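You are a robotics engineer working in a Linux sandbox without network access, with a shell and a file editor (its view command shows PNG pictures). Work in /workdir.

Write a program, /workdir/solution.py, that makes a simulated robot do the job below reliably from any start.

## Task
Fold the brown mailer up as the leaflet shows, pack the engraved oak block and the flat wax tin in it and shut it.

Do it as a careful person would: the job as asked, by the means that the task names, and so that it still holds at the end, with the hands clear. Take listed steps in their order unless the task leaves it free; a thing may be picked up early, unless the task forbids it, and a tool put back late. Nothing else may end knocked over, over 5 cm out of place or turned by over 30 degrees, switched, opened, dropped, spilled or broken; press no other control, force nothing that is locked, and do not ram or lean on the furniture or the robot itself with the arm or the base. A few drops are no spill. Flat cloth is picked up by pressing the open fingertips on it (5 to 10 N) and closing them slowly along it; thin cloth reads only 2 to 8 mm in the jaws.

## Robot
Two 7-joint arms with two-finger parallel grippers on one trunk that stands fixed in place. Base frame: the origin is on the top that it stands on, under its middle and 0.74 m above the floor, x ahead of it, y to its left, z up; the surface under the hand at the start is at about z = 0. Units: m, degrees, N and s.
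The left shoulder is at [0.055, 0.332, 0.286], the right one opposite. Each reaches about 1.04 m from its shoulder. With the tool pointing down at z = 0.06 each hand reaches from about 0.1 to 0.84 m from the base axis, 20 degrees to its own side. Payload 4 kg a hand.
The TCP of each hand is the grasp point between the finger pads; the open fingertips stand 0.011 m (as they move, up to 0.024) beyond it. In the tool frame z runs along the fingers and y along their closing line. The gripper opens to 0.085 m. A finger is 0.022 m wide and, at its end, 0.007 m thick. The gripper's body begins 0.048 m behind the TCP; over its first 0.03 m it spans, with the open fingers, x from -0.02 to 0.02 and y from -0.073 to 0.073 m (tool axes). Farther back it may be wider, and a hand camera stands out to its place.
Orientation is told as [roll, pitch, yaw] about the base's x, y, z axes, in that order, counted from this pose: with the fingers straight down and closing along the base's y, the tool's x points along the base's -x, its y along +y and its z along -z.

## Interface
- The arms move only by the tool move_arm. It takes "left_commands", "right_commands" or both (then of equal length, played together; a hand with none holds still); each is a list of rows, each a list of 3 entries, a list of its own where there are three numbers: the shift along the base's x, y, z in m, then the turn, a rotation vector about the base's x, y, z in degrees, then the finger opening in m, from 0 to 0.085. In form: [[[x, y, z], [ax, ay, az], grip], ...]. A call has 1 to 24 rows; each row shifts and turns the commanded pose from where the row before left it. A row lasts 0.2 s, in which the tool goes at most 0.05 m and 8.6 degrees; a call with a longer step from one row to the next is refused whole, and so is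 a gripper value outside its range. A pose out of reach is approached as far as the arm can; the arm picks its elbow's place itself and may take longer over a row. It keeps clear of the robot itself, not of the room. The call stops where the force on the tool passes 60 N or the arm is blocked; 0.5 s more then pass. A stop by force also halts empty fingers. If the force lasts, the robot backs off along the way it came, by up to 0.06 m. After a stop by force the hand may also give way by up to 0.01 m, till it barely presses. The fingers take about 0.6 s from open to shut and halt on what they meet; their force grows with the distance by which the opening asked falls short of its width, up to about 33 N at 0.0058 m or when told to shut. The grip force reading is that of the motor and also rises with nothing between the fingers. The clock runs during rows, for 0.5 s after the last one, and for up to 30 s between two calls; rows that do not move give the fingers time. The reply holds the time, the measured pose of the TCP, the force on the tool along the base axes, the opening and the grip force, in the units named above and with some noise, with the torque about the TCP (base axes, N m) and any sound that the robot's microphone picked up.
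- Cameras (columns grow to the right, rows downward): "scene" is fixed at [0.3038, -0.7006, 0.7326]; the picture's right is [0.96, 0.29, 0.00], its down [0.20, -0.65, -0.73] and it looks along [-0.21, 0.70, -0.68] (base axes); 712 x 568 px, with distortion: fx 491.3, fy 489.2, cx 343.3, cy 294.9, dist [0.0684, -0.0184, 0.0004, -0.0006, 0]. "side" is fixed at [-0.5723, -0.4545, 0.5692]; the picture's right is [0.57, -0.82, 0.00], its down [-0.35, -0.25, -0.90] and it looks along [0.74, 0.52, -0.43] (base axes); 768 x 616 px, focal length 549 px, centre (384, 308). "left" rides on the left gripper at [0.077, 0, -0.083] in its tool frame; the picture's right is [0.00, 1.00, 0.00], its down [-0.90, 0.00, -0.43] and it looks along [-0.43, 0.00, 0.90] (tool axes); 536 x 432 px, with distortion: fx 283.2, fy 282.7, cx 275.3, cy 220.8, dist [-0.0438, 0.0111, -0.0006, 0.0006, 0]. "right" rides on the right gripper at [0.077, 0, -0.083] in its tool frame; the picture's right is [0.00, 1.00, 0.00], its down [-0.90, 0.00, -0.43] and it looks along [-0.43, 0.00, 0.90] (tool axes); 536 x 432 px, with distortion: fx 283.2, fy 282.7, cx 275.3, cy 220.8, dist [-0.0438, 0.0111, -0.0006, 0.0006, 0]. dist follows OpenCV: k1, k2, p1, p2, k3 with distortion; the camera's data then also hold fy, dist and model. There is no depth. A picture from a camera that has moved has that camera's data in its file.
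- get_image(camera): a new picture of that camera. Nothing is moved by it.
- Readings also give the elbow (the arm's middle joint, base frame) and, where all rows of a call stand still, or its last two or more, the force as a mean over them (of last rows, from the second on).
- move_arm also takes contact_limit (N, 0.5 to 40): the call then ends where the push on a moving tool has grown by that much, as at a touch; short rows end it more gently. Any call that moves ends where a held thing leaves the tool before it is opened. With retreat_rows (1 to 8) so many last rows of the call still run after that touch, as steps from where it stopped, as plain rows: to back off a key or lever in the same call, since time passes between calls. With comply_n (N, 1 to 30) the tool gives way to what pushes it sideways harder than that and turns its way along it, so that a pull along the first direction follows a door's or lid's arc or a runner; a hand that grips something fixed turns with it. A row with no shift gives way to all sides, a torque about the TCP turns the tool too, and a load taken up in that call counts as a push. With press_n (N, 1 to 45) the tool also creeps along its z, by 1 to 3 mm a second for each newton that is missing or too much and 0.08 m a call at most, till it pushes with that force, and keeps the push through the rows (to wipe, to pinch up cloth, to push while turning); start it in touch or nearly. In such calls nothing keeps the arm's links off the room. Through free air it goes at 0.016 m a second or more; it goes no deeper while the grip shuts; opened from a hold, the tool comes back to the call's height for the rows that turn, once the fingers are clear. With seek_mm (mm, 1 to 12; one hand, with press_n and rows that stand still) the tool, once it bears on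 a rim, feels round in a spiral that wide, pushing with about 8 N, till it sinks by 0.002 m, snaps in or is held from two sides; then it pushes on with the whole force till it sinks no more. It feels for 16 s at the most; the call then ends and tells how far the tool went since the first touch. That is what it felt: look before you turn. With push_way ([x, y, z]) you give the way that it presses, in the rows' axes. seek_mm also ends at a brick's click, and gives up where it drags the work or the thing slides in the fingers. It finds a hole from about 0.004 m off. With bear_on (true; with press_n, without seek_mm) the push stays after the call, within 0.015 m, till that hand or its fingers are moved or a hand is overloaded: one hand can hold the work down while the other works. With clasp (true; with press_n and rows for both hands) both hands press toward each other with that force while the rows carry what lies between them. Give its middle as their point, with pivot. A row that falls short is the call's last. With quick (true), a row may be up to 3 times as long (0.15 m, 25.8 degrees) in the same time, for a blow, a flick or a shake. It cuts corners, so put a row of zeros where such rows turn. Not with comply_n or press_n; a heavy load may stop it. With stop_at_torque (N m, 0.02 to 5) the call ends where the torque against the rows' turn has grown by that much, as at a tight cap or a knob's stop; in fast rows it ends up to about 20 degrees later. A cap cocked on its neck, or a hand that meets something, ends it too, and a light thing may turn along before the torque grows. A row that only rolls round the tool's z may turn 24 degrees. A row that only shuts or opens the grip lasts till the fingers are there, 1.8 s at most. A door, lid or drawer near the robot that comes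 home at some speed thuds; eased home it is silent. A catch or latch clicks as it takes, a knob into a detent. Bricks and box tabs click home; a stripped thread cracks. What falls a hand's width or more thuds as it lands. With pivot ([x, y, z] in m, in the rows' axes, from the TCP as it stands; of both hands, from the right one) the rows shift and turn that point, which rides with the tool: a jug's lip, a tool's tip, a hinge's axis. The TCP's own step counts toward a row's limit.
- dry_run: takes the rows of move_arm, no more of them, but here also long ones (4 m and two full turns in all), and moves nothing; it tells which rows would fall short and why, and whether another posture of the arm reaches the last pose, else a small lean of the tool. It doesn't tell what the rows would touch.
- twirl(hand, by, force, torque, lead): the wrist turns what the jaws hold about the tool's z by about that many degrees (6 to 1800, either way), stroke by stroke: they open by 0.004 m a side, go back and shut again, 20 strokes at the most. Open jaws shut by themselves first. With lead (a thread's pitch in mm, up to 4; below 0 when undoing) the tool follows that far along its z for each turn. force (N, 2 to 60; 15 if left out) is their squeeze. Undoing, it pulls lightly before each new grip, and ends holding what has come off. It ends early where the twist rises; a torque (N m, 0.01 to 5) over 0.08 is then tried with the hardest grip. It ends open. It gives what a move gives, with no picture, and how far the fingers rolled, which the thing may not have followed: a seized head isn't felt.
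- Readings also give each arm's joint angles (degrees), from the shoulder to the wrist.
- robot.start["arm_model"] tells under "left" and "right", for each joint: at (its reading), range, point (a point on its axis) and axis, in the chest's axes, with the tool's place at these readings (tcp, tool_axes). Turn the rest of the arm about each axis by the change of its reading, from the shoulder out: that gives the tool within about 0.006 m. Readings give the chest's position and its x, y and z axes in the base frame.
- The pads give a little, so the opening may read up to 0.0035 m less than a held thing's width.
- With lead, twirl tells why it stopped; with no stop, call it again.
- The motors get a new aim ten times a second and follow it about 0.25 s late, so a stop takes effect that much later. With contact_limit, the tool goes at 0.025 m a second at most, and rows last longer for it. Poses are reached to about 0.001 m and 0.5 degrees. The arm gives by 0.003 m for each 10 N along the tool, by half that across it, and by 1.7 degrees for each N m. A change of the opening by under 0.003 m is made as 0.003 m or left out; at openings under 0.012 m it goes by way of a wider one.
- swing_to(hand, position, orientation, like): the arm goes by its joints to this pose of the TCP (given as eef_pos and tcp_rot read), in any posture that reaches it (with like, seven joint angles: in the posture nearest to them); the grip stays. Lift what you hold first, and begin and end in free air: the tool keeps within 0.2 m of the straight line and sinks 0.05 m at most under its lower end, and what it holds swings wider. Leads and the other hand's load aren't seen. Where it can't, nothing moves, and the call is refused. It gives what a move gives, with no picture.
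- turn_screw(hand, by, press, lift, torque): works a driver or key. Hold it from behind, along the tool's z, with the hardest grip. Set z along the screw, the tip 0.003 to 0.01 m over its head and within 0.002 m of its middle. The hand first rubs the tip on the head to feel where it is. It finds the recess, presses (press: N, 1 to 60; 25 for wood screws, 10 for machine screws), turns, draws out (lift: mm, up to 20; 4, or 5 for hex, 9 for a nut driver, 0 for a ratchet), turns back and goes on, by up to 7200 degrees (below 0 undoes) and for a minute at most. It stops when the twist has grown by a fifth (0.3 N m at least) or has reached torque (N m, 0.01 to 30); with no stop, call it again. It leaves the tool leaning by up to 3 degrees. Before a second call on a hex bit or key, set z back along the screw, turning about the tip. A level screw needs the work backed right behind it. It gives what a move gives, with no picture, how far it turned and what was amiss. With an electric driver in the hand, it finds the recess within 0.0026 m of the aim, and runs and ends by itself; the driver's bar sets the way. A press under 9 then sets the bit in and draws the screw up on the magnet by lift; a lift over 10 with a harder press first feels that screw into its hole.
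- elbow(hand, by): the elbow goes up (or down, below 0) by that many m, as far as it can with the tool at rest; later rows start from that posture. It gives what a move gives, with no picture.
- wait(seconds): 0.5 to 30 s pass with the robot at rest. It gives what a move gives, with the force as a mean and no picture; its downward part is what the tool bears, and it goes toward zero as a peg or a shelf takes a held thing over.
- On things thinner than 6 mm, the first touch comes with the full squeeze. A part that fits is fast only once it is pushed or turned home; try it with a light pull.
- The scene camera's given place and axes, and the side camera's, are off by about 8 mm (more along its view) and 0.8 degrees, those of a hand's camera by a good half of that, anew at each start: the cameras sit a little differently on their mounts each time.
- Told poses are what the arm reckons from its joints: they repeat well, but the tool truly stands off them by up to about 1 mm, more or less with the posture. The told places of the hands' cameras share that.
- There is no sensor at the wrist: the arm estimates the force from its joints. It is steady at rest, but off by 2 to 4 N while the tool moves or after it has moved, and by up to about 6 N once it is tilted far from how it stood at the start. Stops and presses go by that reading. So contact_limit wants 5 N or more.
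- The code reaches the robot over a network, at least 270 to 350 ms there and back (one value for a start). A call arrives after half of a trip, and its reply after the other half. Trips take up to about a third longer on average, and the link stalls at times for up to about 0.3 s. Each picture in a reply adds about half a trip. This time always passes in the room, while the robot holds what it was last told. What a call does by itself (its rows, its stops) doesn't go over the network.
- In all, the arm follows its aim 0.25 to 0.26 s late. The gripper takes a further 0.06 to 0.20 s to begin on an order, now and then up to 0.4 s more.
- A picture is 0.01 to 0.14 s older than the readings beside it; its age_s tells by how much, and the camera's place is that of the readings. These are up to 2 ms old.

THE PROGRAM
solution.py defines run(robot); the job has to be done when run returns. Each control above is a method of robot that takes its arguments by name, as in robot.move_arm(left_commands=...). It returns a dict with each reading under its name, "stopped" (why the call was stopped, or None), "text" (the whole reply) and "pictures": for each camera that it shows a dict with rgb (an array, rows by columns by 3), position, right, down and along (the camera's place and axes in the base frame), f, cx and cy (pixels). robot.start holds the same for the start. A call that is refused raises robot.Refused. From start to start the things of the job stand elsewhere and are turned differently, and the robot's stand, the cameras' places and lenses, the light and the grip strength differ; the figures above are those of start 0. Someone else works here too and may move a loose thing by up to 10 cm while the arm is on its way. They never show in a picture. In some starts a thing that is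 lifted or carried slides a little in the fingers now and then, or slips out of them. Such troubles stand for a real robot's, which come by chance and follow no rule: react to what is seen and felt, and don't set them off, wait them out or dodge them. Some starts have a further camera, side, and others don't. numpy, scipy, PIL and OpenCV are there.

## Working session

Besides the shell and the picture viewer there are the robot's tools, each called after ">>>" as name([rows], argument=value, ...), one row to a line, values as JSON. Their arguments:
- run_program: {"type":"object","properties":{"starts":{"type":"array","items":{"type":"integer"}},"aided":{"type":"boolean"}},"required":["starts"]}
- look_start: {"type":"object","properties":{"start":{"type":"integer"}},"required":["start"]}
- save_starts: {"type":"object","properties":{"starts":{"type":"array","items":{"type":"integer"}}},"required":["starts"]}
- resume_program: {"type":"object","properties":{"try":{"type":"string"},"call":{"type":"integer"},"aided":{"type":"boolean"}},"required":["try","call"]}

Start 0 reads:
t: 0.0
left_eef_pos: [0.1688, 0.6626, 0.3246]
left_tcp_rot: [0.0, 0.0, 0.0]
left_force: [0.0, 0.0, 0.0]
left_moment: [0.0, 0.0, 0.0]
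left_grip_width: 0.0851
left_grip_force: 0.0
left_joint angles: [-64.1, 5.7, 9.0, 97.2, -0.9, 77.1, -106.8]
left_elbow: [0.0739, 0.3709, 0.704]
right_eef_pos: [0.3726, 0.0521, 0.2922]
right_tcp_rot: [0.1, 0.0, 0.0]
right_force: [0.0, 0.0, 0.0]
right_moment: [0.0, 0.0, 0.0]
right_grip_width: 0.0851
right_grip_force: 0.0
right_joint angles: [51.6, 26.0, 1.8, 75.4, -0.9, 78.5, 130.2]
right_elbow: [0.179, -0.1878, 0.6641]
chest position: [0.0, 0.0001, 0.286]
chest axes: [[1.0, 0.0, 0.0], [0.0, 1.0, 0.0], [0.0, 0.0, 1.0]]
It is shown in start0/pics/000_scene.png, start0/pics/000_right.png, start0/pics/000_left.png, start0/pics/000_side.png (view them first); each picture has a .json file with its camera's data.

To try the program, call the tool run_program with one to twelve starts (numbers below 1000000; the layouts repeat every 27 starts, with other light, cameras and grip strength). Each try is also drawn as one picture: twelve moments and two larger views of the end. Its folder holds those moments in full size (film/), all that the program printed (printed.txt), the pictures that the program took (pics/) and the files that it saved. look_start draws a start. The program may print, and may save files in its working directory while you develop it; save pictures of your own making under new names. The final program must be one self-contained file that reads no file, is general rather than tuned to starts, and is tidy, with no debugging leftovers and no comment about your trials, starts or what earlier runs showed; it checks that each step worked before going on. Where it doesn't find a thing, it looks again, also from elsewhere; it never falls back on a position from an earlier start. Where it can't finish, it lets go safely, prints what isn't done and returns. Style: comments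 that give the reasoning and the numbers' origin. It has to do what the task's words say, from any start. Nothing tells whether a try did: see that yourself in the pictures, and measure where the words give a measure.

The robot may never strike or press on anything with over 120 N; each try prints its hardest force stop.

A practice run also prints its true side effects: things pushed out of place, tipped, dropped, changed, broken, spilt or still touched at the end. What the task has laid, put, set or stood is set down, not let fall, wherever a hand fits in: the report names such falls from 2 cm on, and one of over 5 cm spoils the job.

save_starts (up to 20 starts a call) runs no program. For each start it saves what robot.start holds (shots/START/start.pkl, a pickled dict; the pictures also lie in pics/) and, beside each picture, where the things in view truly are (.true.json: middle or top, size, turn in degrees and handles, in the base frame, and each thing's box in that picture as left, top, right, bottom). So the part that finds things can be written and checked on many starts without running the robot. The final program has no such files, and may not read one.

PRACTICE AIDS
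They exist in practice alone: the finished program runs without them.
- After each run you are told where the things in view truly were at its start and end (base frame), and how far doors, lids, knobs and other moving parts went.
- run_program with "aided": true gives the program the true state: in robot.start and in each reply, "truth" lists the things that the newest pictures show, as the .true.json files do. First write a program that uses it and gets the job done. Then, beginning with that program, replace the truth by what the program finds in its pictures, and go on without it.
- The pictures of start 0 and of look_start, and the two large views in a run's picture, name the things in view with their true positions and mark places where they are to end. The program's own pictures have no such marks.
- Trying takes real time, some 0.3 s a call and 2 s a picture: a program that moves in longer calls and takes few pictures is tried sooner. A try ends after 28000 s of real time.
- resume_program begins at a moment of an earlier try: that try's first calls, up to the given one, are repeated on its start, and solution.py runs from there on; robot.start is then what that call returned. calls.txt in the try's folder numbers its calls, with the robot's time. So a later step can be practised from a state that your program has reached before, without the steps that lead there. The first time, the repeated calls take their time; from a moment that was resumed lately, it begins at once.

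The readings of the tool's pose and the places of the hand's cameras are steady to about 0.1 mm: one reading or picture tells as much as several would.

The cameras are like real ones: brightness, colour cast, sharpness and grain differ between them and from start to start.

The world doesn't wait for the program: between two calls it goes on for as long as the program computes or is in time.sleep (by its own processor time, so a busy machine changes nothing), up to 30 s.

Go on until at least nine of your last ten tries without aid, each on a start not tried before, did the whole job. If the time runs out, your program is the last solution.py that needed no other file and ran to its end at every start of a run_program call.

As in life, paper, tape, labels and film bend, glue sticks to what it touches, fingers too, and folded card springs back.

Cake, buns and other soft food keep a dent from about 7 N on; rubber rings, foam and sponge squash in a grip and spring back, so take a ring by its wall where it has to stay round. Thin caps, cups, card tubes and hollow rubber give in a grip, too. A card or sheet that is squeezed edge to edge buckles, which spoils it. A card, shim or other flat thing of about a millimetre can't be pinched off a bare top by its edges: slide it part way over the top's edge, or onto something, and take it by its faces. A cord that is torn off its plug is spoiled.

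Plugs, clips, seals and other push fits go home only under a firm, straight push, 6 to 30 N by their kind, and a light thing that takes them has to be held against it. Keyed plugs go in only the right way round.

```bash
cd /workdir; ls -laR . | head -50; for f in start0/pics/*.json; do echo $f; cat $f; echo; done; nproc; free -g; python3 -V
```

```text
.:
total 16
drwxr-xr-x  4 agent agent 4096 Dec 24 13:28 .
drwxr-xr-x 22 root  root  4096 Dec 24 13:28 ..
drwxr-xr-x  2 agent agent 4096 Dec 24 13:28 pics
drwxr-xr-x  3 agent agent 4096 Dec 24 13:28 start0

./pics:
total 8
drwxr-xr-x 2 agent agent 4096 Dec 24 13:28 .
drwxr-xr-x 4 agent agent 4096 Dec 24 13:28 ..

./start0:
total 12
drwxr-xr-x 3 agent agent 4096 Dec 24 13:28 .
drwxr-xr-x 4 agent agent 4096 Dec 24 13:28 ..
drwxr-xr-x 2 agent agent 4096 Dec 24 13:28 pics

./start0/pics:
total 1920
drwxr-xr-x 2 agent agent   4096 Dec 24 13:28 .
drwxr-xr-x 3 agent agent   4096 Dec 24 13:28 ..
-rw-r--r-- 1 agent agent    271 Jan  1  1970 000_left.json
-rw-r--r-- 1 agent agent 316920 Jan  1  1970 000_left.png
-rw-r--r-- 1 agent agent    273 Jan  1  1970 000_right.json
-rw-r--r-- 1 agent agent 304009 Jan  1  1970 000_right.png
-rw-r--r-- 1 agent agent    277 Jan  1  1970 000_scene.json
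-rw-r--r-- 1 agent agent 536459 Jan  1  1970 000_scene.png
-rw-r--r-- 1 agent agent    200 Jan  1  1970 000_side.json
-rw-r--r-- 1 agent agent 776285 Jan  1  1970 000_side.png
start0/pics/000_left.json
{"position": [0.0938, 0.6615, 0.4081], "right": [-0.0006, 1.0, 0.0001], "down": [0.9023, 0.0005, 0.431], "along": [0.431, 0.0003, -0.9023], "f": 283.2, "cx": 275.3, "cy": 220.8, "fy": 282.7, "dist": [-0.0438, 0.0111, -0.0006, 0.0006, 0], "model": "radial", "age_s": 0.02}
start0/pics/000_right.json
{"position": [0.2964, 0.051, 0.3761], "right": [-0.0014, 1.0, 0.0021], "down": [0.9024, 0.0004, 0.4308], "along": [0.4308, 0.0025, -0.9024], "f": 283.2, "cx": 275.3, "cy": 220.8, "fy": 282.7, "dist": [-0.0438, 0.0111, -0.0006, 0.0006, 0], "model": "radial", "age_s": 0.044}
start0/pics/000_scene.json
{"position": [0.3038, -0.7006, 0.7326], "right": [0.9578, 0.2873, 0.0], "down": [0.1952, -0.6507, -0.7338], "along": [-0.2108, 0.7029, -0.6794], "f": 491.3, "cx": 343.3, "cy": 294.9, "fy": 489.2, "dist": [0.0684, -0.0184, 0.0004, -0.0006, 0], "model": "radial", "age_s": 0.122}
start0/pics/000_side.json
{"position": [-0.5723, -0.4545, 0.5692], "right": [0.5746, -0.8184, 0.0], "down": [-0.3521, -0.2472, -0.9027], "along": [0.7389, 0.5187, -0.4302], "f": 549.2, "cx": 384.0, "cy": 308.0, "age_s": 0.086}
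2
               total        used        free      shared  buff/cache   available
Mem:               3           0           3           0           0           3
Swap:              0           0           0
Python 3.13.15
```

View /workdir/start0/pics/000_scene.png

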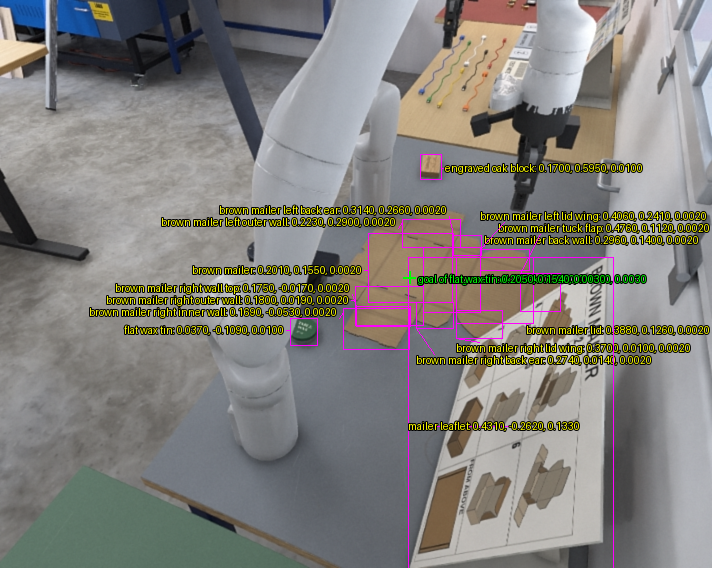

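View /workdir/start0/pics/000_right.png

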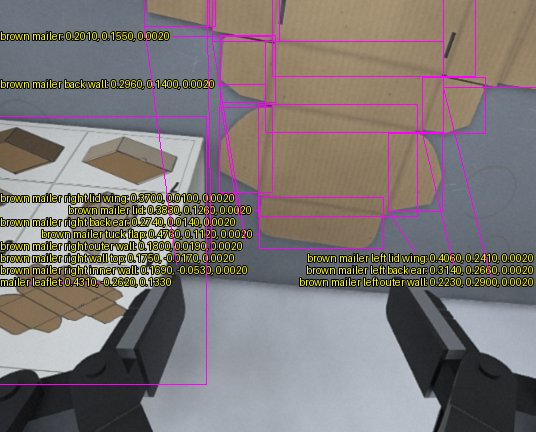

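View /workdir/start0/pics/000_left.png

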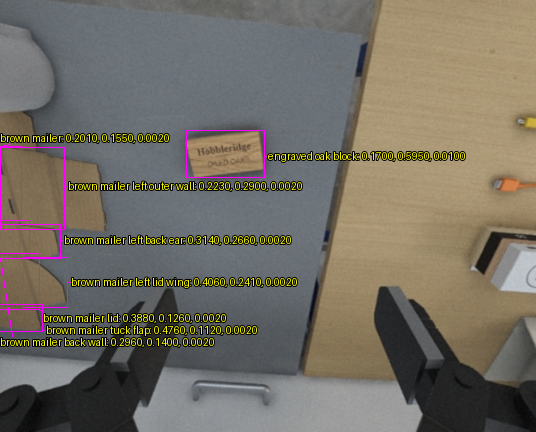

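View /workdir/start0/pics/000_side.png

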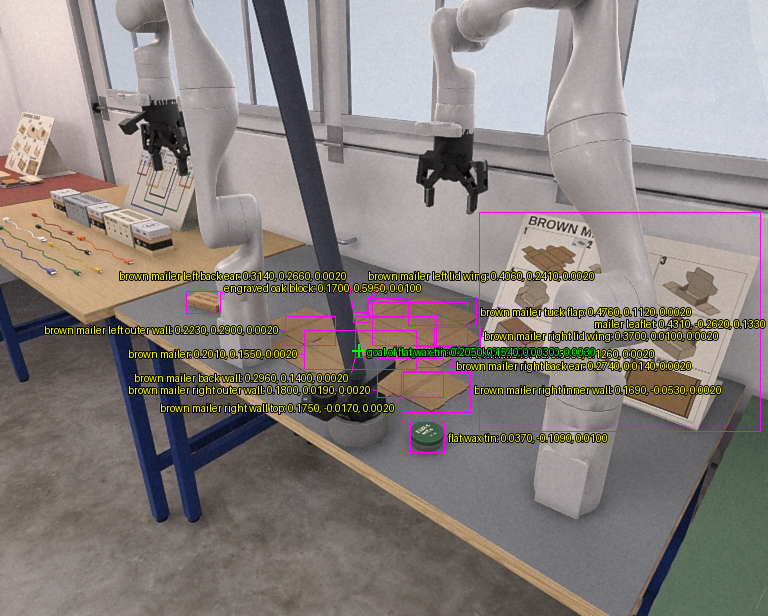

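>>> save_starts(starts=[0,1,2,3,4,5,6,7,8,9,10,11,12,13,14,15,16,17,18,19])

```text
shots/0: start.pkl, pics/000_scene.true.json, pics/000_right.true.json, pics/000_left.true.json, pics/000_side.true.json
shots/1: start.pkl, pics/000_scene.true.json, pics/000_right.true.json, pics/000_left.true.json, pics/000_side.true.json
shots/2: start.pkl, pics/000_scene.true.json, pics/000_right.true.json, pics/000_left.true.json, pics/000_side.true.json
shots/3: start.pkl, pics/000_scene.true.json, pics/000_right.true.json, pics/000_left.true.json, pics/000_side.true.json
shots/4: start.pkl, pics/000_scene.true.json, pics/000_right.true.json, pics/000_left.true.json, pics/000_side.true.json
shots/5: start.pkl, pics/000_scene.true.json, pics/000_right.true.json, pics/000_left.true.json, pics/000_side.true.json
shots/6: start.pkl, pics/000_scene.true.json, pics/000_right.true.json, pics/000_left.true.json, pics/000_side.true.json
shots/7: start.pkl, pics/000_scene.true.json, pics/000_right.true.json, pics/000_left.true.json, pics/000_side.true.json
shots/8: start.pkl, pics/000_scene.true.json, pics/000_right.true.json, pics/000_left.true.json, pics/000_side.true.json
shots/9: start.pkl, pics/000_scene.true.json, pics/000_right.true.json, pics/000_left.true.json, pics/000_side.true.json
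shots/10: start.pkl, pics/000_scene.true.json, pics/000_right.true.json, pics/000_left.true.json, pics/000_side.true.json
shots/11: start.pkl, pics/000_scene.true.json, pics/000_right.true.json, pics/000_left.true.json, pics/000_side.true.json
shots/12: start.pkl, pics/000_scene.true.json, pics/000_right.true.json, pics/000_left.true.json, pics/000_side.true.json
shots/13: start.pkl, pics/000_scene.true.json, pics/000_right.true.json, pics/000_left.true.json, pics/000_side.true.json
shots/14: start.pkl, pics/000_scene.true.json, pics/000_right.true.json, pics/000_left.true.json, pics/000_side.true.json
shots/15: start.pkl, pics/000_scene.true.json, pics/000_right.true.json, pics/000_left.true.json, pics/000_side.true.json
shots/16: start.pkl, pics/000_scene.true.json, pics/000_right.true.json, pics/000_left.true.json, pics/000_side.true.json
shots/17: start.pkl, pics/000_scene.true.json, pics/000_right.true.json, pics/000_left.true.json, pics/000_side.true.json
shots/18: start.pkl, pics/000_scene.true.json, pics/000_right.true.json, pics/000_left.true.json, pics/000_side.true.json
shots/19: start.pkl, pics/000_scene.true.json, pics/000_right.true.json, pics/000_left.true.json, pics/000_side.true.json
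```

>>> save_starts(starts=[20,21,22,23,24,25,26])

```text
shots/20: start.pkl, pics/000_scene.true.json, pics/000_right.true.json, pics/000_left.true.json, pics/000_side.true.json
shots/21: start.pkl, pics/000_scene.true.json, pics/000_right.true.json, pics/000_left.true.json, pics/000_side.true.json
shots/22: start.pkl, pics/000_scene.true.json, pics/000_right.true.json, pics/000_left.true.json, pics/000_side.true.json
shots/23: start.pkl, pics/000_scene.true.json, pics/000_right.true.json, pics/000_left.true.json, pics/000_side.true.json
shots/24: start.pkl, pics/000_scene.true.json, pics/000_right.true.json, pics/000_left.true.json, pics/000_side.true.json
shots/25: start.pkl, pics/000_scene.true.json, pics/000_right.true.json, pics/000_left.true.json, pics/000_side.true.json
shots/26: start.pkl, pics/000_scene.true.json, pics/000_right.true.json, pics/000_left.true.json, pics/000_side.true.json
```

```bash
cd /workdir; ls shots/0/pics; cat shots/0/pics/000_scene.true.json; echo; python3 -c "
import pickle
s=pickle.load(open('shots/0/start.pkl','rb'))
for k,v in s.items():
    if k=='pictures':
        for c,p in v.items(): print(c,{a:(b if a!='rgb' else b.shape) for a,b in p.items()})
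    else: print(k,v)
"; pip list 2>/dev/null
```

```text
000_left.json
000_left.png
000_left.true.json
000_right.json
000_right.png
000_right.true.json
000_scene.json
000_scene.png
000_scene.true.json
000_side.json
000_side.png
000_side.true.json
{"time_s": 0.0, "things": [{"name": "brown mailer", "centre": [0.201, 0.155, 0.002], "size": [0.206, 0.123, 0.003], "yaw": -99.0, "tilt": 0, "foot_top_z": [0.0, 0.003], "box": [368, 233, 452, 302]}, {"name": "engraved oak block", "centre": [0.17, 0.595, 0.01], "size": [0.1, 0.052, 0.019], "yaw": 96.0, "tilt": 0, "foot_top_z": [0.0, 0.019], "box": [420, 154, 441, 179]}, {"name": "brown mailer inside", "top": [0.205, 0.154, 0.003], "size": [0.162, 0.096], "yaw": -99.0}, {"name": "flat wax tin", "centre": [0.037, -0.109, 0.01], "size": [0.055, 0.055, 0.02], "yaw": -10.0, "tilt": 0, "foot_top_z": [0.0, 0.02], "box": [290, 318, 317, 345]}, {"name": "brown mailer right lid wing", "centre": [0.37, 0.01, 0.002], "handles": [[0.379, -0.017, 0.002]], "moves": "turns", "axis": [-0.99, 0.15, 0.0], "pivot": [0.372, 0.035, 0.002], "now": 0.0, "shut_open": [90.0, 0.0], "box": [456, 310, 502, 338]}, {"name": "brown mailer lid", "centre": [0.388, 0.126, 0.002], "moves": "turns", "axis": [-0.15, -0.99, 0.0], "pivot": [0.328, 0.135, 0.002], "now": -0.0, "shut_open": [90.0, 0.0], "box": [456, 257, 533, 323]}, {"name": "brown mailer right back ear", "centre": [0.274, 0.014, 0.002], "handles": [[0.267, -0.007, 0.002]], "moves": "turns", "axis": [-0.99, 0.15, 0.0], "pivot": [0.281, 0.041, 0.002], "now": 0.0, "shut_open": [90.0, 0.0], "box": [416, 302, 453, 328]}, {"name": "brown mailer back wall", "centre": [0.296, 0.14, 0.002], "moves": "turns", "axis": [-0.15, -0.99, 0.0], "pivot": [0.262, 0.145, 0.002], "now": -0.0, "shut_open": [90.0, 0.0], "box":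 [423, 247, 480, 312]}, {"name": "brown mailer tuck flap", "centre": [0.476, 0.112, 0.002], "handles": [[0.498, 0.108, 0.002]], "moves": "turns", "axis": [-0.15, -0.99, 0.0], "pivot": [0.447, 0.116, 0.002], "now": -0.0, "shut_open": [90.0, 0.0], "box": [520, 273, 560, 311]}, {"name": "brown mailer left lid wing", "centre": [0.406, 0.241, 0.002], "handles": [[0.422, 0.264, 0.002]], "moves": "turns", "axis": [0.99, -0.15, 0.0], "pivot": [0.4, 0.217, 0.002], "now": 0.0, "shut_open": [90.0, 0.0], "box": [480, 249, 529, 270]}, {"name": "brown mailer right outer wall", "centre": [0.18, 0.019, 0.002], "moves": "turns", "axis": [-0.99, 0.15, 0.0], "pivot": [0.186, 0.053, 0.002], "now": 0.0, "shut_open": [90.0, 0.0], "box": [355, 286, 423, 325]}, {"name": "brown mailer right wall top", "centre": [0.175, -0.017, 0.002], "moves": "turns", "axis": [-0.99, 0.15, 0.0], "pivot": [0.175, -0.014, 0.002], "now": 0.0, "shut_open": [90.0, 0.0], "box": [356, 306, 410, 326]}, {"name": "brown mailer left back ear", "centre": [0.314, 0.266, 0.002], "handles": [[0.313, 0.288, 0.002]], "moves": "turns", "axis": [0.99, -0.15, 0.0], "pivot": [0.311, 0.239, 0.002], "now": 0.0, "shut_open": [90.0, 0.0], "box": [453, 235, 481, 255]}, {"name": "brown mailer right inner wall", "centre": [0.169, -0.053, 0.002], "handles": [[0.165, -0.078, 0.002]], "moves": "turns", "axis": [-0.99, 0.15, 0.0], "pivot": [0.174, -0.02, 0.002], "now": 0.0, "shut_open": [90.0, 0.0], "box": [343, 308, 409, 349]}, {"name": "mailer leaflet", "centre": [0.431, -0.262, 0.133], "size": [0.42, 0.193, 0.265], "yaw": -95.0, "tilt": 0, "foot_top_z": [0.0, 0.265], "box": [408, 257, 613, 596]}, {"name": "brown mailer left outer wall", "centre": [0.223, 0.29, 0.002], "moves": "turns", "axis": [0.99, -0.15, 0.0], "pivot": [0.217, 0.257, 0.002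], "now": 0.0, "shut_open": [90.0, 0.0], "box": [402, 219, 460, 247]}]}
stopped None
text t: 0.0
left_eef_pos: [0.1688, 0.6626, 0.3246]
left_tcp_rot: [0.0, 0.0, 0.0]
left_force: [0.0, 0.0, 0.0]
left_moment: [0.0, 0.0, 0.0]
left_grip_width: 0.0851
left_grip_force: 0.0
left_joint angles: [-64.1, 5.7, 9.0, 97.2, -0.9, 77.1, -106.8]
left_elbow: [0.0739, 0.3709, 0.704]
right_eef_pos: [0.3726, 0.0521, 0.2922]
right_tcp_rot: [0.1, 0.0, 0.0]
right_force: [0.0, 0.0, 0.0]
right_moment: [0.0, 0.0, 0.0]
right_grip_width: 0.0851
right_grip_force: 0.0
right_joint angles: [51.6, 26.0, 1.8, 75.4, -0.9, 78.5, 130.2]
right_elbow: [0.179, -0.1878, 0.6641]
chest position: [0.0, 0.0001, 0.286]
chest axes: [[1.0, 0.0, 0.0], [0.0, 1.0, 0.0], [0.0, 0.0, 1.0]]
t 0.0
left_eef_pos [0.1688, 0.6626, 0.3246]
left_tcp_rot [0.0, 0.0, 0.0]
left_force [0.0, 0.0, 0.0]
left_moment [0.0, 0.0, 0.0]
left_grip_width 0.0851
left_grip_force 0.0
left_joint angles [-64.1, 5.7, 9.0, 97.2, -0.9, 77.1, -106.8]
left_elbow [0.0739, 0.3709, 0.704]
right_eef_pos [0.3726, 0.0521, 0.2922]
right_tcp_rot [0.1, 0.0, 0.0]
right_force [0.0, 0.0, 0.0]
right_moment [0.0, 0.0, 0.0]
right_grip_width 0.0851
right_grip_force 0.0
right_joint angles [51.6, 26.0, 1.8, 75.4, -0.9, 78.5, 130.2]
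right_elbow [0.179, -0.1878, 0.6641]
chest position [0.0, 0.0001, 0.286]
chest axes [[1.0, 0.0, 0.0], [0.0, 1.0, 0.0], [0.0, 0.0, 1.0]]
scene {'position': array([ 0.3038, -0.7006,  0.7326]), 'right': array([0.9578, 0.2873, 0.    ]), 'down': array([ 0.1952, -0.6507, -0.7338]), 'along': array([-0.2108,  0.7029, -0.6794]), 'f': 491.3, 'cx': 343.3, 'cy': 294.9, 'fy': 489.2, 'dist': array([ 0.0684, -0.0184,  0.0004, -0.0006,  0.    ]), 'model': 'radial', 'age_s': 0.122, 'rgb': (568, 712, 3)}
right {'position': array([0.2964, 0.051 , 0.3761]), 'right': array([-0.0014,  1.    ,  0.0021]), 'down': array([9.024e-01, 4.000e-04, 4.308e-01]), 'along': array([ 0.4308,  0.0025, -0.9024]), 'f': 283.2, 'cx': 275.3, 'cy': 220.8, 'fy': 282.7, 'dist': array([-0.0438,  0.0111, -0.0006,  0.0006,  0.    ]), 'model': 'radial', 'age_s': 0.044, 'rgb': (432, 536, 3)}
left {'position': array([0.0938, 0.6615, 0.4081]), 'right': array([-6.e-04,  1.e+00,  1.e-04]), 'down': array([9.023e-01, 5.000e-04, 4.310e-01]), 'along': array([ 4.310e-01,  3.000e-04, -9.023e-01]), 'f': 283.2, 'cx': 275.3, 'cy': 220.8, 'fy': 282.7, 'dist': array([-0.0438,  0.0111, -0.0006,  0.0006,  0.    ]), 'model': 'radial', 'age_s': 0.02, 'rgb': (432, 536, 3)}
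side {'position': array([-0.5723, -0.4545,  0.5692]), 'right': array([ 0.5746, -0.8184,  0.    ]), 'down': array([-0.3521, -0.2472, -0.9027]), 'along': array([ 0.7389,  0.5187, -0.4302]), 'f': 549.2, 'cx': 384.0, 'cy': 308.0, 'age_s': 0.086, 'rgb': (616, 768, 3)}
arm_model {'left': {'at': [-64.12, 5.74, 8.95, 97.22, -0.92, 77.09, -106.76], 'range': [[-175.0, 175.0], [-126.0, 126.0], [-175.0, 175.0], [2.0, 145.0], [-175.0, 175.0], [-117.0, 117.0], [-175.0, 175.0]], 'point': [[0.06, 0.33, -0.1283], [0.0552, 0.3323, 0.0], [0.0586, 0.3541, 0.2094], [0.0739, 0.3712, 0.4186], [0.1386, 0.5638, 0.372], [0.1686, 0.6627, 0.3483], [0.1687, 0.6626, 0.1809]], 'axis': [[0.0, 0.0, -1.0], [-0.8997, 0.4365, 0.0], [0.0437, 0.09, 0.995], [-0.9564, 0.2918, 0.0156], [0.2812, 0.9334, -0.2232], [-0.9575, 0.2884, -0.0001], [0.0001, 0.0002, -1.0]], 'slides': [False, False, False, False, False, False, False], 'tcp': [0.1688, 0.6627, 0.0388], 'tool_axes': [[-1.0, 0.0, -0.0001], [0.0, 1.0, 0.0002], [0.0001, 0.0002, -1.0]]}, 'right': {'at': [51.64, 26.04, 1.85, 75.36, -0.91, 78.54, 130.22], 'range': [[-175.0, 175.0], [-126.0, 126.0], [-175.0, 175.0], [2.0, 145.0], [-175.0, 175.0], [-117.0, 117.0], [-175.0, 175.0]], 'point': [[0.06, -0.33, -0.1283], [0.0642, -0.3333, 0.0], [0.1265, -0.2649, 0.1891], [0.179, -0.1883, 0.378], [0.3059, -0.0281, 0.3368], [0.3728, 0.0513, 0.3158], [0.3726, 0.0518, 0.1484]], 'axis': [[0.0, 0.0, 1.0], [-0.7842, 0.6205, 0.0], [-0.2724, -0.3443, -0.8985], [-0.7658, 0.6429, -0.0141], [-0.6325, -0.749, 0.1974], [-0.7639, 0.6454, 0.0014], [0.0003, -0.0018, 1.0]], 'slides': [False, False, False, False, False, False, False], 'tcp': [0.3725, 0.052, 0.0063], 'tool_axes': [[-1.0, -0.0005, 0.0003], [-0.0005, 1.0, 0.0018], [-0.0003, 0.0018, -1.0]]}}
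```

```bash
cd /workdir; cat > summ.py <<'E'
import json,pickle,glob,numpy as np
for s in range(27):
    th={}
    for f in glob.glob(f'shots/{s}/pics/*.true.json'):
        for t in json.load(open(f))['things']: th[t['name']]=t
    st=pickle.load(open(f'shots/{s}/start.pkl','rb'))
    print(s,list(st['pictures']),'L',st['left_eef_pos'],'R',st['right_eef_pos'],'scene',st['pictures']['scene']['position'],'chest',st['chest position'])
    for n,t in th.items():
        if 'size' in t: print('    ',n,t.get('centre',t.get('top')),t['size'],t['yaw'])
E
python3 summ.py
```

```text
0 ['scene', 'right', 'left', 'side'] L [0.1688, 0.6626, 0.3246] R [0.3726, 0.0521, 0.2922] scene [ 0.3038 -0.7006  0.7326] chest [0.0, 0.0001, 0.286]
     brown mailer [0.201, 0.155, 0.002] [0.206, 0.123, 0.003] -99.0
     engraved oak block [0.17, 0.595, 0.01] [0.1, 0.052, 0.019] 96.0
     brown mailer inside [0.205, 0.154, 0.003] [0.162, 0.096] -99.0
     flat wax tin [0.037, -0.109, 0.01] [0.055, 0.055, 0.02] -10.0
     mailer leaflet [0.431, -0.262, 0.133] [0.42, 0.193, 0.265] -95.0
1 ['scene', 'right', 'left', 'side'] L [0.462, 0.4234, 0.2343] R [0.376, -0.0158, 0.3338] scene [-0.2146 -0.4732  0.9319] chest [0.0, -0.0001, 0.2858]
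     brown mailer [0.137, 0.046, 0.002] [0.206, 0.123, 0.003] -87.0
     engraved oak block [0.353, 0.367, 0.01] [0.1, 0.052, 0.019] -67.0
     brown mailer inside [0.141, 0.046, 0.003] [0.162, 0.096] -87.0
     flat wax tin [0.255, -0.182, 0.01] [0.055, 0.055, 0.02] -105.0
     mailer leaflet [0.437, -0.311, 0.133] [0.42, 0.193, 0.265] -93.0
2 ['scene', 'right', 'left', 'side'] L [0.0641, 0.8014, 0.2437] R [0.374, 0.0403, 0.3133] scene [-0.9398 -0.7748  1.1445] chest [-0.0001, -0.0, 0.286]
     brown mailer [0.188, 0.133, 0.002] [0.206, 0.123, 0.003] -83.0
     engraved oak block [0.115, 0.637, 0.01] [0.1, 0.052, 0.019] -56.0
     brown mailer inside [0.192, 0.134, 0.003] [0.162, 0.096] -83.0
     flat wax tin [0.15, -0.185, 0.01] [0.055, 0.055, 0.02] -171.0
     mailer leaflet [0.432, -0.22, 0.133] [0.42, 0.193, 0.265] -98.0
3 ['scene', 'right', 'left', 'side'] L [0.3742, -0.0401, 0.3389] R [0.4472, -0.5692, 0.309] scene [0.8282 0.8883 1.5503] chest [-0.0001, -0.0, 0.2857]
     brown mailer [0.196, -0.142, 0.002] [0.206, 0.123, 0.003] 109.0
     engraved oak block [0.207, -0.478, 0.01] [0.1, 0.052, 0.019] -158.0
     brown mailer inside [0.192, -0.143, 0.003] [0.162, 0.096] 109.0
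     flat wax tin [0.05, 0.234, 0.01] [0.055, 0.055, 0.02] -102.0
4 ['scene', 'right', 'left', 'side'] L [0.0624, 0.6766, 0.3292] R [0.3715, 0.0592, 0.2883] scene [1.2094 1.0318 1.3035] chest [-0.0, -0.0, 0.2859]
     brown mailer [0.21, 0.18, 0.002] [0.206, 0.123, 0.003] 66.0
     engraved oak block [0.07, -0.149, 0.01] [0.1, 0.052, 0.019] -175.0
     brown mailer inside [0.207, 0.182, 0.003] [0.162, 0.096] 66.0
     flat wax tin [0.14, 0.617, 0.01] [0.055, 0.055, 0.02] 138.0
     mailer leaflet [-0.107, 0.618, 0.133] [0.42, 0.193, 0.265] 82.0
5 ['scene', 'right', 'left', 'side'] L [0.3729, -0.0492, 0.3206] R [0.3921, -0.4897, 0.303] scene [0.6313 0.6953 0.6494] chest [-0.0001, -0.0001, 0.2858]
     brown mailer [0.173, -0.08, 0.002] [0.206, 0.123, 0.003] 88.0
     engraved oak block [0.209, -0.435, 0.01] [0.1, 0.052, 0.019] -59.0
     brown mailer inside [0.169, -0.08, 0.003] [0.162, 0.096] 88.0
     flat wax tin [0.084, 0.156, 0.01] [0.055, 0.055, 0.02] 90.0
6 ['scene', 'right', 'left', 'side'] L [0.4974, 0.5647, 0.2392] R [0.375, 0.0218, 0.3095] scene [-0.3571  0.7463  1.2243] chest [0.0001, 0.0, 0.286]
     brown mailer [0.116, 0.157, 0.002] [0.206, 0.123, 0.003] -90.0
     engraved oak block [0.272, 0.565, 0.01] [0.1, 0.052, 0.019] -87.0
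     brown mailer inside [0.12, 0.157, 0.003] [0.162, 0.096] -90.0
     flat wax tin [0.156, -0.213, 0.01] [0.055, 0.055, 0.02] -157.0
     mailer leaflet [0.428, -0.216, 0.133] [0.42, 0.193, 0.265] -95.0
7 ['scene', 'right', 'left', 'side'] L [0.3738, -0.0396, 0.2448] R [0.4062, -0.5243, 0.2955] scene [ 0.0624 -0.374   1.5114] chest [-0.0001, -0.0001, 0.2858]
     brown mailer [0.126, -0.115, 0.002] [0.206, 0.123, 0.003] -87.0
     engraved oak block [0.062, 0.181, 0.01] [0.1, 0.052, 0.019] 60.0
     brown mailer inside [0.13, -0.115, 0.003] [0.162, 0.096] -87.0
     flat wax tin [0.195, -0.444, 0.01] [0.055, 0.055, 0.02] -146.0
     mailer leaflet [0.382, -0.574, 0.133] [0.42, 0.193, 0.265] -96.0
8 ['scene', 'right', 'left', 'side'] L [0.065, 0.8021, 0.2827] R [0.3717, 0.0565, 0.3225] scene [-0.9015 -0.7285  1.3399] chest [0.0001, 0.0001, 0.2858]
     brown mailer [0.201, 0.117, 0.002] [0.206, 0.123, 0.003] -117.0
     engraved oak block [0.173, 0.425, 0.01] [0.1, 0.052, 0.019] -132.0
     brown mailer inside [0.204, 0.115, 0.003] [0.162, 0.096] -117.0
     flat wax tin [0.242, -0.147, 0.01] [0.055, 0.055, 0.02] -178.0
9 ['scene', 'right', 'left', 'side'] L [0.0648, 0.8015, 0.2874] R [0.3724, 0.0522, 0.2766] scene [-0.9363 -0.8117  1.1363] chest [-0.0001, -0.0001, 0.2858]
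     brown mailer [0.169, 0.159, 0.002] [0.206, 0.123, 0.003] -77.0
     engraved oak block [0.145, 0.552, 0.01] [0.1, 0.052, 0.019] 86.0
     brown mailer inside [0.173, 0.16, 0.003] [0.162, 0.096] -77.0
     flat wax tin [0.121, -0.228, 0.01] [0.055, 0.055, 0.02] 85.0
     mailer leaflet [0.441, -0.226, 0.133] [0.42, 0.193, 0.265] -96.0
10 ['scene', 'right', 'left', 'side'] L [0.5416, -0.0446, 0.2972] R [0.0641, -0.8005, 0.2816] scene [0.9998 1.1416 1.2711] chest [-0.0, -0.0, 0.286]
     brown mailer [0.205, -0.094, 0.002] [0.206, 0.123, 0.003] 63.0
     engraved oak block [0.194, -0.449, 0.01] [0.1, 0.052, 0.019] -10.0
     brown mailer inside [0.201, -0.092, 0.003] [0.162, 0.096] 63.0
     flat wax tin [0.151, 0.205, 0.01] [0.055, 0.055, 0.02] -43.0
11 ['scene', 'right', 'left', 'side'] L [0.3723, -0.0531, 0.294] R [0.4408, -0.4556, 0.3178] scene [-0.2401  0.4021  0.6448] chest [-0.0002, -0.0, 0.2859]
     brown mailer [0.145, -0.119, 0.002] [0.206, 0.123, 0.003] -105.0
     engraved oak block [0.335, 0.081, 0.01] [0.1, 0.052, 0.019] 127.0
     brown mailer inside [0.148, -0.12, 0.003] [0.162, 0.096] -105.0
     flat wax tin [0.059, -0.544, 0.01] [0.055, 0.055, 0.02] 21.0
     mailer leaflet [0.392, -0.576, 0.133] [0.42, 0.193, 0.265] -96.0
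12 ['scene', 'right', 'left', 'side'] L [0.5148, 0.5578, 0.264] R [0.3762, 0.0182, 0.3168] scene [ 0.3827 -0.6304  0.9367] chest [-0.0001, 0.0, 0.2857]
     brown mailer [0.195, 0.127, 0.002] [0.206, 0.123, 0.003] -113.0
     engraved oak block [0.276, 0.426, 0.01] [0.1, 0.052, 0.019] 70.0
     brown mailer inside [0.198, 0.125, 0.003] [0.162, 0.096] -113.0
     flat wax tin [0.243, -0.129, 0.01] [0.055, 0.055, 0.02] -27.0
     mailer leaflet [0.441, -0.326, 0.133] [0.42, 0.193, 0.265] -96.0
13 ['scene', 'right', 'left', 'side'] L [0.4316, 0.6163, 0.2581] R [0.3757, 0.017, 0.2316] scene [ 1.083  -0.9559  1.0876] chest [0.0, -0.0, 0.2856]
     brown mailer [0.171, 0.139, 0.002] [0.206, 0.123, 0.003] 103.0
     engraved oak block [0.059, -0.208, 0.01] [0.1, 0.052, 0.019] 34.0
     brown mailer inside [0.167, 0.139, 0.003] [0.162, 0.096] 103.0
     flat wax tin [0.314, 0.508, 0.01] [0.055, 0.055, 0.02] 35.0
14 ['scene', 'right', 'left', 'side'] L [0.3915, 0.4589, 0.3079] R [0.3767, 0.0094, 0.2875] scene [0.3717 0.9661 0.8189] chest [0.0, 0.0, 0.2859]
     brown mailer [0.142, 0.146, 0.002] [0.206, 0.123, 0.003] 73.0
     engraved oak block [0.201, -0.122, 0.01] [0.1, 0.052, 0.019] 110.0
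     brown mailer inside [0.138, 0.147, 0.003] [0.162, 0.096] 73.0
     flat wax tin [0.051, 0.61, 0.01] [0.055, 0.055, 0.02] -121.0
15 ['scene', 'right', 'left', 'side'] L [0.3743, -0.0378, 0.2429] R [0.0644, -0.8006, 0.2779] scene [1.0019 0.782  1.5422] chest [0.0001, 0.0, 0.2859]
     brown mailer [0.207, -0.083, 0.002] [0.206, 0.123, 0.003] 102.0
     engraved oak block [0.185, -0.56, 0.01] [0.1, 0.052, 0.019] -154.0
     brown mailer inside [0.204, -0.084, 0.003] [0.162, 0.096] 102.0
     flat wax tin [0.036, 0.155, 0.01] [0.055, 0.055, 0.02] 46.0
16 ['scene', 'right', 'left', 'side'] L [0.2075, 0.7818, 0.2696] R [0.3755, 0.025, 0.3053] scene [-0.3057 -0.5193  0.9112] chest [-0.0, -0.0, 0.2858]
     brown mailer [0.153, 0.132, 0.002] [0.206, 0.123, 0.003] -76.0
     engraved oak block [0.171, 0.568, 0.01] [0.1, 0.052, 0.019] -43.0
     brown mailer inside [0.157, 0.133, 0.003] [0.162, 0.096] -76.0
     flat wax tin [0.023, -0.103, 0.01] [0.055, 0.055, 0.02] 105.0
     mailer leaflet [0.433, -0.311, 0.133] [0.42, 0.193, 0.265] -96.0
17 ['scene', 'right', 'left', 'side'] L [0.4193, 0.5003, 0.2894] R [0.3707, 0.0641, 0.3326] scene [-0.2457 -0.4099  0.9205] chest [0.0002, -0.0001, 0.2858]
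     brown mailer [0.173, 0.111, 0.002] [0.206, 0.123, 0.003] -82.0
     engraved oak block [0.262, 0.386, 0.01] [0.1, 0.052, 0.019] -89.0
     brown mailer inside [0.177, 0.112, 0.003] [0.162, 0.096] -82.0
     flat wax tin [0.156, -0.222, 0.01] [0.055, 0.055, 0.02] -89.0
18 ['scene', 'right', 'left', 'side'] L [0.4742, 0.4593, 0.2741] R [0.4522, -0.0848, 0.2555] scene [-0.6519 -1.139   1.1922] chest [-0.0, -0.0, 0.2857]
     brown mailer [0.213, 0.086, 0.002] [0.206, 0.123, 0.003] -98.0
     engraved oak block [0.358, 0.3, 0.01] [0.1, 0.052, 0.019] 38.0
     brown mailer inside [0.217, 0.086, 0.003] [0.162, 0.096] -98.0
     flat wax tin [0.078, -0.214, 0.01] [0.055, 0.055, 0.02] -113.0
     mailer leaflet [0.43, -0.322, 0.133] [0.42, 0.193, 0.265] -99.0
19 ['scene', 'right', 'left', 'side'] L [0.3815, 0.4976, 0.3331] R [0.3752, 0.0292, 0.3237] scene [ 0.2771 -0.7772  0.7327] chest [-0.0001, 0.0002, 0.2857]
     brown mailer [0.2, 0.126, 0.002] [0.206, 0.123, 0.003] -65.0
     engraved oak block [0.181, 0.427, 0.01] [0.1, 0.052, 0.019] 92.0
     brown mailer inside [0.204, 0.128, 0.003] [0.162, 0.096] -65.0
     flat wax tin [0.14, -0.21, 0.01] [0.055, 0.055, 0.02] -27.0
20 ['scene', 'right', 'left', 'side'] L [0.423, 0.6224, 0.2556] R [0.3709, 0.0626, 0.2577] scene [-0.2266 -0.6289  1.2691] chest [0.0001, 0.0001, 0.286]
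     brown mailer [0.11, 0.161, 0.002] [0.206, 0.123, 0.003] -91.0
     engraved oak block [0.249, 0.489, 0.01] [0.1, 0.052, 0.019] -36.0
     brown mailer inside [0.114, 0.161, 0.003] [0.162, 0.096] -91.0
     flat wax tin [0.119, -0.151, 0.01] [0.055, 0.055, 0.02] -69.0
     mailer leaflet [0.405, -0.27, 0.133] [0.42, 0.193, 0.265] -97.0
21 ['scene', 'right', 'left', 'side'] L [0.5409, -0.0538, 0.3259] R [0.4052, -0.5821, 0.2858] scene [0.0638 0.6136 0.931 ] chest [-0.0, -0.0001, 0.2858]
     brown mailer [0.12, -0.135, 0.002] [0.206, 0.123, 0.003] 87.0
     engraved oak block [0.221, -0.455, 0.01] [0.1, 0.052, 0.019] -53.0
     brown mailer inside [0.116, -0.135, 0.003] [0.162, 0.096] 87.0
     flat wax tin [0.212, 0.301, 0.01] [0.055, 0.055, 0.02] -106.0
22 ['scene', 'right', 'left', 'side'] L [0.4311, 0.4553, 0.2593] R [0.3747, 0.0312, 0.2509] scene [0.4175 0.9692 0.6922] chest [0.0001, -0.0, 0.2858]
     brown mailer [0.141, 0.12, 0.002] [0.206, 0.123, 0.003] 96.0
     engraved oak block [0.015, -0.143, 0.01] [0.1, 0.052, 0.019] 27.0
     brown mailer inside [0.137, 0.12, 0.003] [0.162, 0.096] 96.0
     flat wax tin [0.287, 0.48, 0.01] [0.055, 0.055, 0.02] 11.0
23 ['scene', 'right', 'left', 'side'] L [0.4392, 0.5494, 0.3091] R [0.3753, 0.0297, 0.2556] scene [0.3811 1.0829 0.6738] chest [-0.0001, 0.0001, 0.2859]
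     brown mailer [0.16, 0.144, 0.002] [0.206, 0.123, 0.003] 108.0
     engraved oak block [0.054, -0.176, 0.01] [0.1, 0.052, 0.019] 43.0
     brown mailer inside [0.156, 0.143, 0.003] [0.162, 0.096] 108.0
     flat wax tin [0.232, 0.455, 0.01] [0.055, 0.055, 0.02] 106.0
24 ['scene', 'right', 'left', 'side'] L [0.4541, 0.5724, 0.2671] R [0.3756, 0.0309, 0.2583] scene [-0.3103 -0.6918  1.1875] chest [-0.0, 0.0001, 0.2857]
     brown mailer [0.176, 0.087, 0.002] [0.206, 0.123, 0.003] -103.0
     engraved oak block [0.175, 0.4, 0.01] [0.1, 0.052, 0.019] -37.0
     brown mailer inside [0.18, 0.086, 0.003] [0.162, 0.096] -103.0
     flat wax tin [0.221, -0.133, 0.01] [0.055, 0.055, 0.02] -162.0
25 ['scene', 'right', 'left', 'side'] L [0.0621, 0.6771, 0.3369] R [0.3763, 0.0095, 0.3312] scene [-0.5218 -0.986   1.4274] chest [0.0001, -0.0001, 0.2859]
     brown mailer [0.147, 0.16, 0.002] [0.206, 0.123, 0.003] -91.0
     engraved oak block [0.19, 0.494, 0.01] [0.1, 0.052, 0.019] -43.0
     brown mailer inside [0.151, 0.16, 0.003] [0.162, 0.096] -91.0
     flat wax tin [0.101, -0.225, 0.01] [0.055, 0.055, 0.02] -124.0
     mailer leaflet [0.431, -0.317, 0.133] [0.42, 0.193, 0.265] -92.0
26 ['scene', 'right', 'left', 'side'] L [0.0897, 0.7998, 0.253] R [0.3745, 0.0322, 0.279] scene [0.304  1.0604 1.309 ] chest [0.0001, -0.0, 0.2858]
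     brown mailer [0.191, 0.086, 0.002] [0.206, 0.123, 0.003] -106.0
     engraved oak block [0.192, 0.543, 0.01] [0.1, 0.052, 0.019] 77.0
     brown mailer inside [0.195, 0.085, 0.003] [0.162, 0.096] -106.0
     flat wax tin [0.205, -0.33, 0.01] [0.055, 0.055, 0.02] -15.0
```

```bash
cd /workdir; mkdir -p v; cat > mont.py <<'E'
import sys,cv2,numpy as np
def mont(files,out,cols=3,w=600,labels=None):
    ims=[]
    for i,f in enumerate(files):
        im=cv2.imread(f) if isinstance(f,str) else f
        h=int(im.shape[0]*w/im.shape[1]); im=cv2.resize(im,(w,h),interpolation=cv2.INTER_AREA if w<im.shape[1] else cv2.INTER_CUBIC)
        lab=labels[i] if labels else (f[-34:] if isinstance(f,str) else str(i))
        cv2.putText(im,lab,(3,14),0,0.45,(0,255,255),1)
        ims.append(im)
    H=max(i.shape[0] for i in ims)
    ims=[np.pad(i,((0,H-i.shape[0]),(0,0),(0,0))) for i in ims]
    while len(ims)%cols: ims.append(ims[0]*0)
    cv2.imwrite(out,np.vstack([np.hstack(ims[i:i+cols]) for i in range(0,len(ims),cols)]))
if __name__=='__main__':
    mont(sys.argv[4:],sys.argv[1],int(sys.argv[2]),int(sys.argv[3]))
E
python3 mont.py v/a.png 3 640 shots/{0,1,2,3,4,5,6,7,8}/pics/000_scene.png;python3 mont.py v/b.png 3 640 shots/{0,1,2,3,4,5,6,7,8}/pics/000_side.png
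```

```text
(no output)
```

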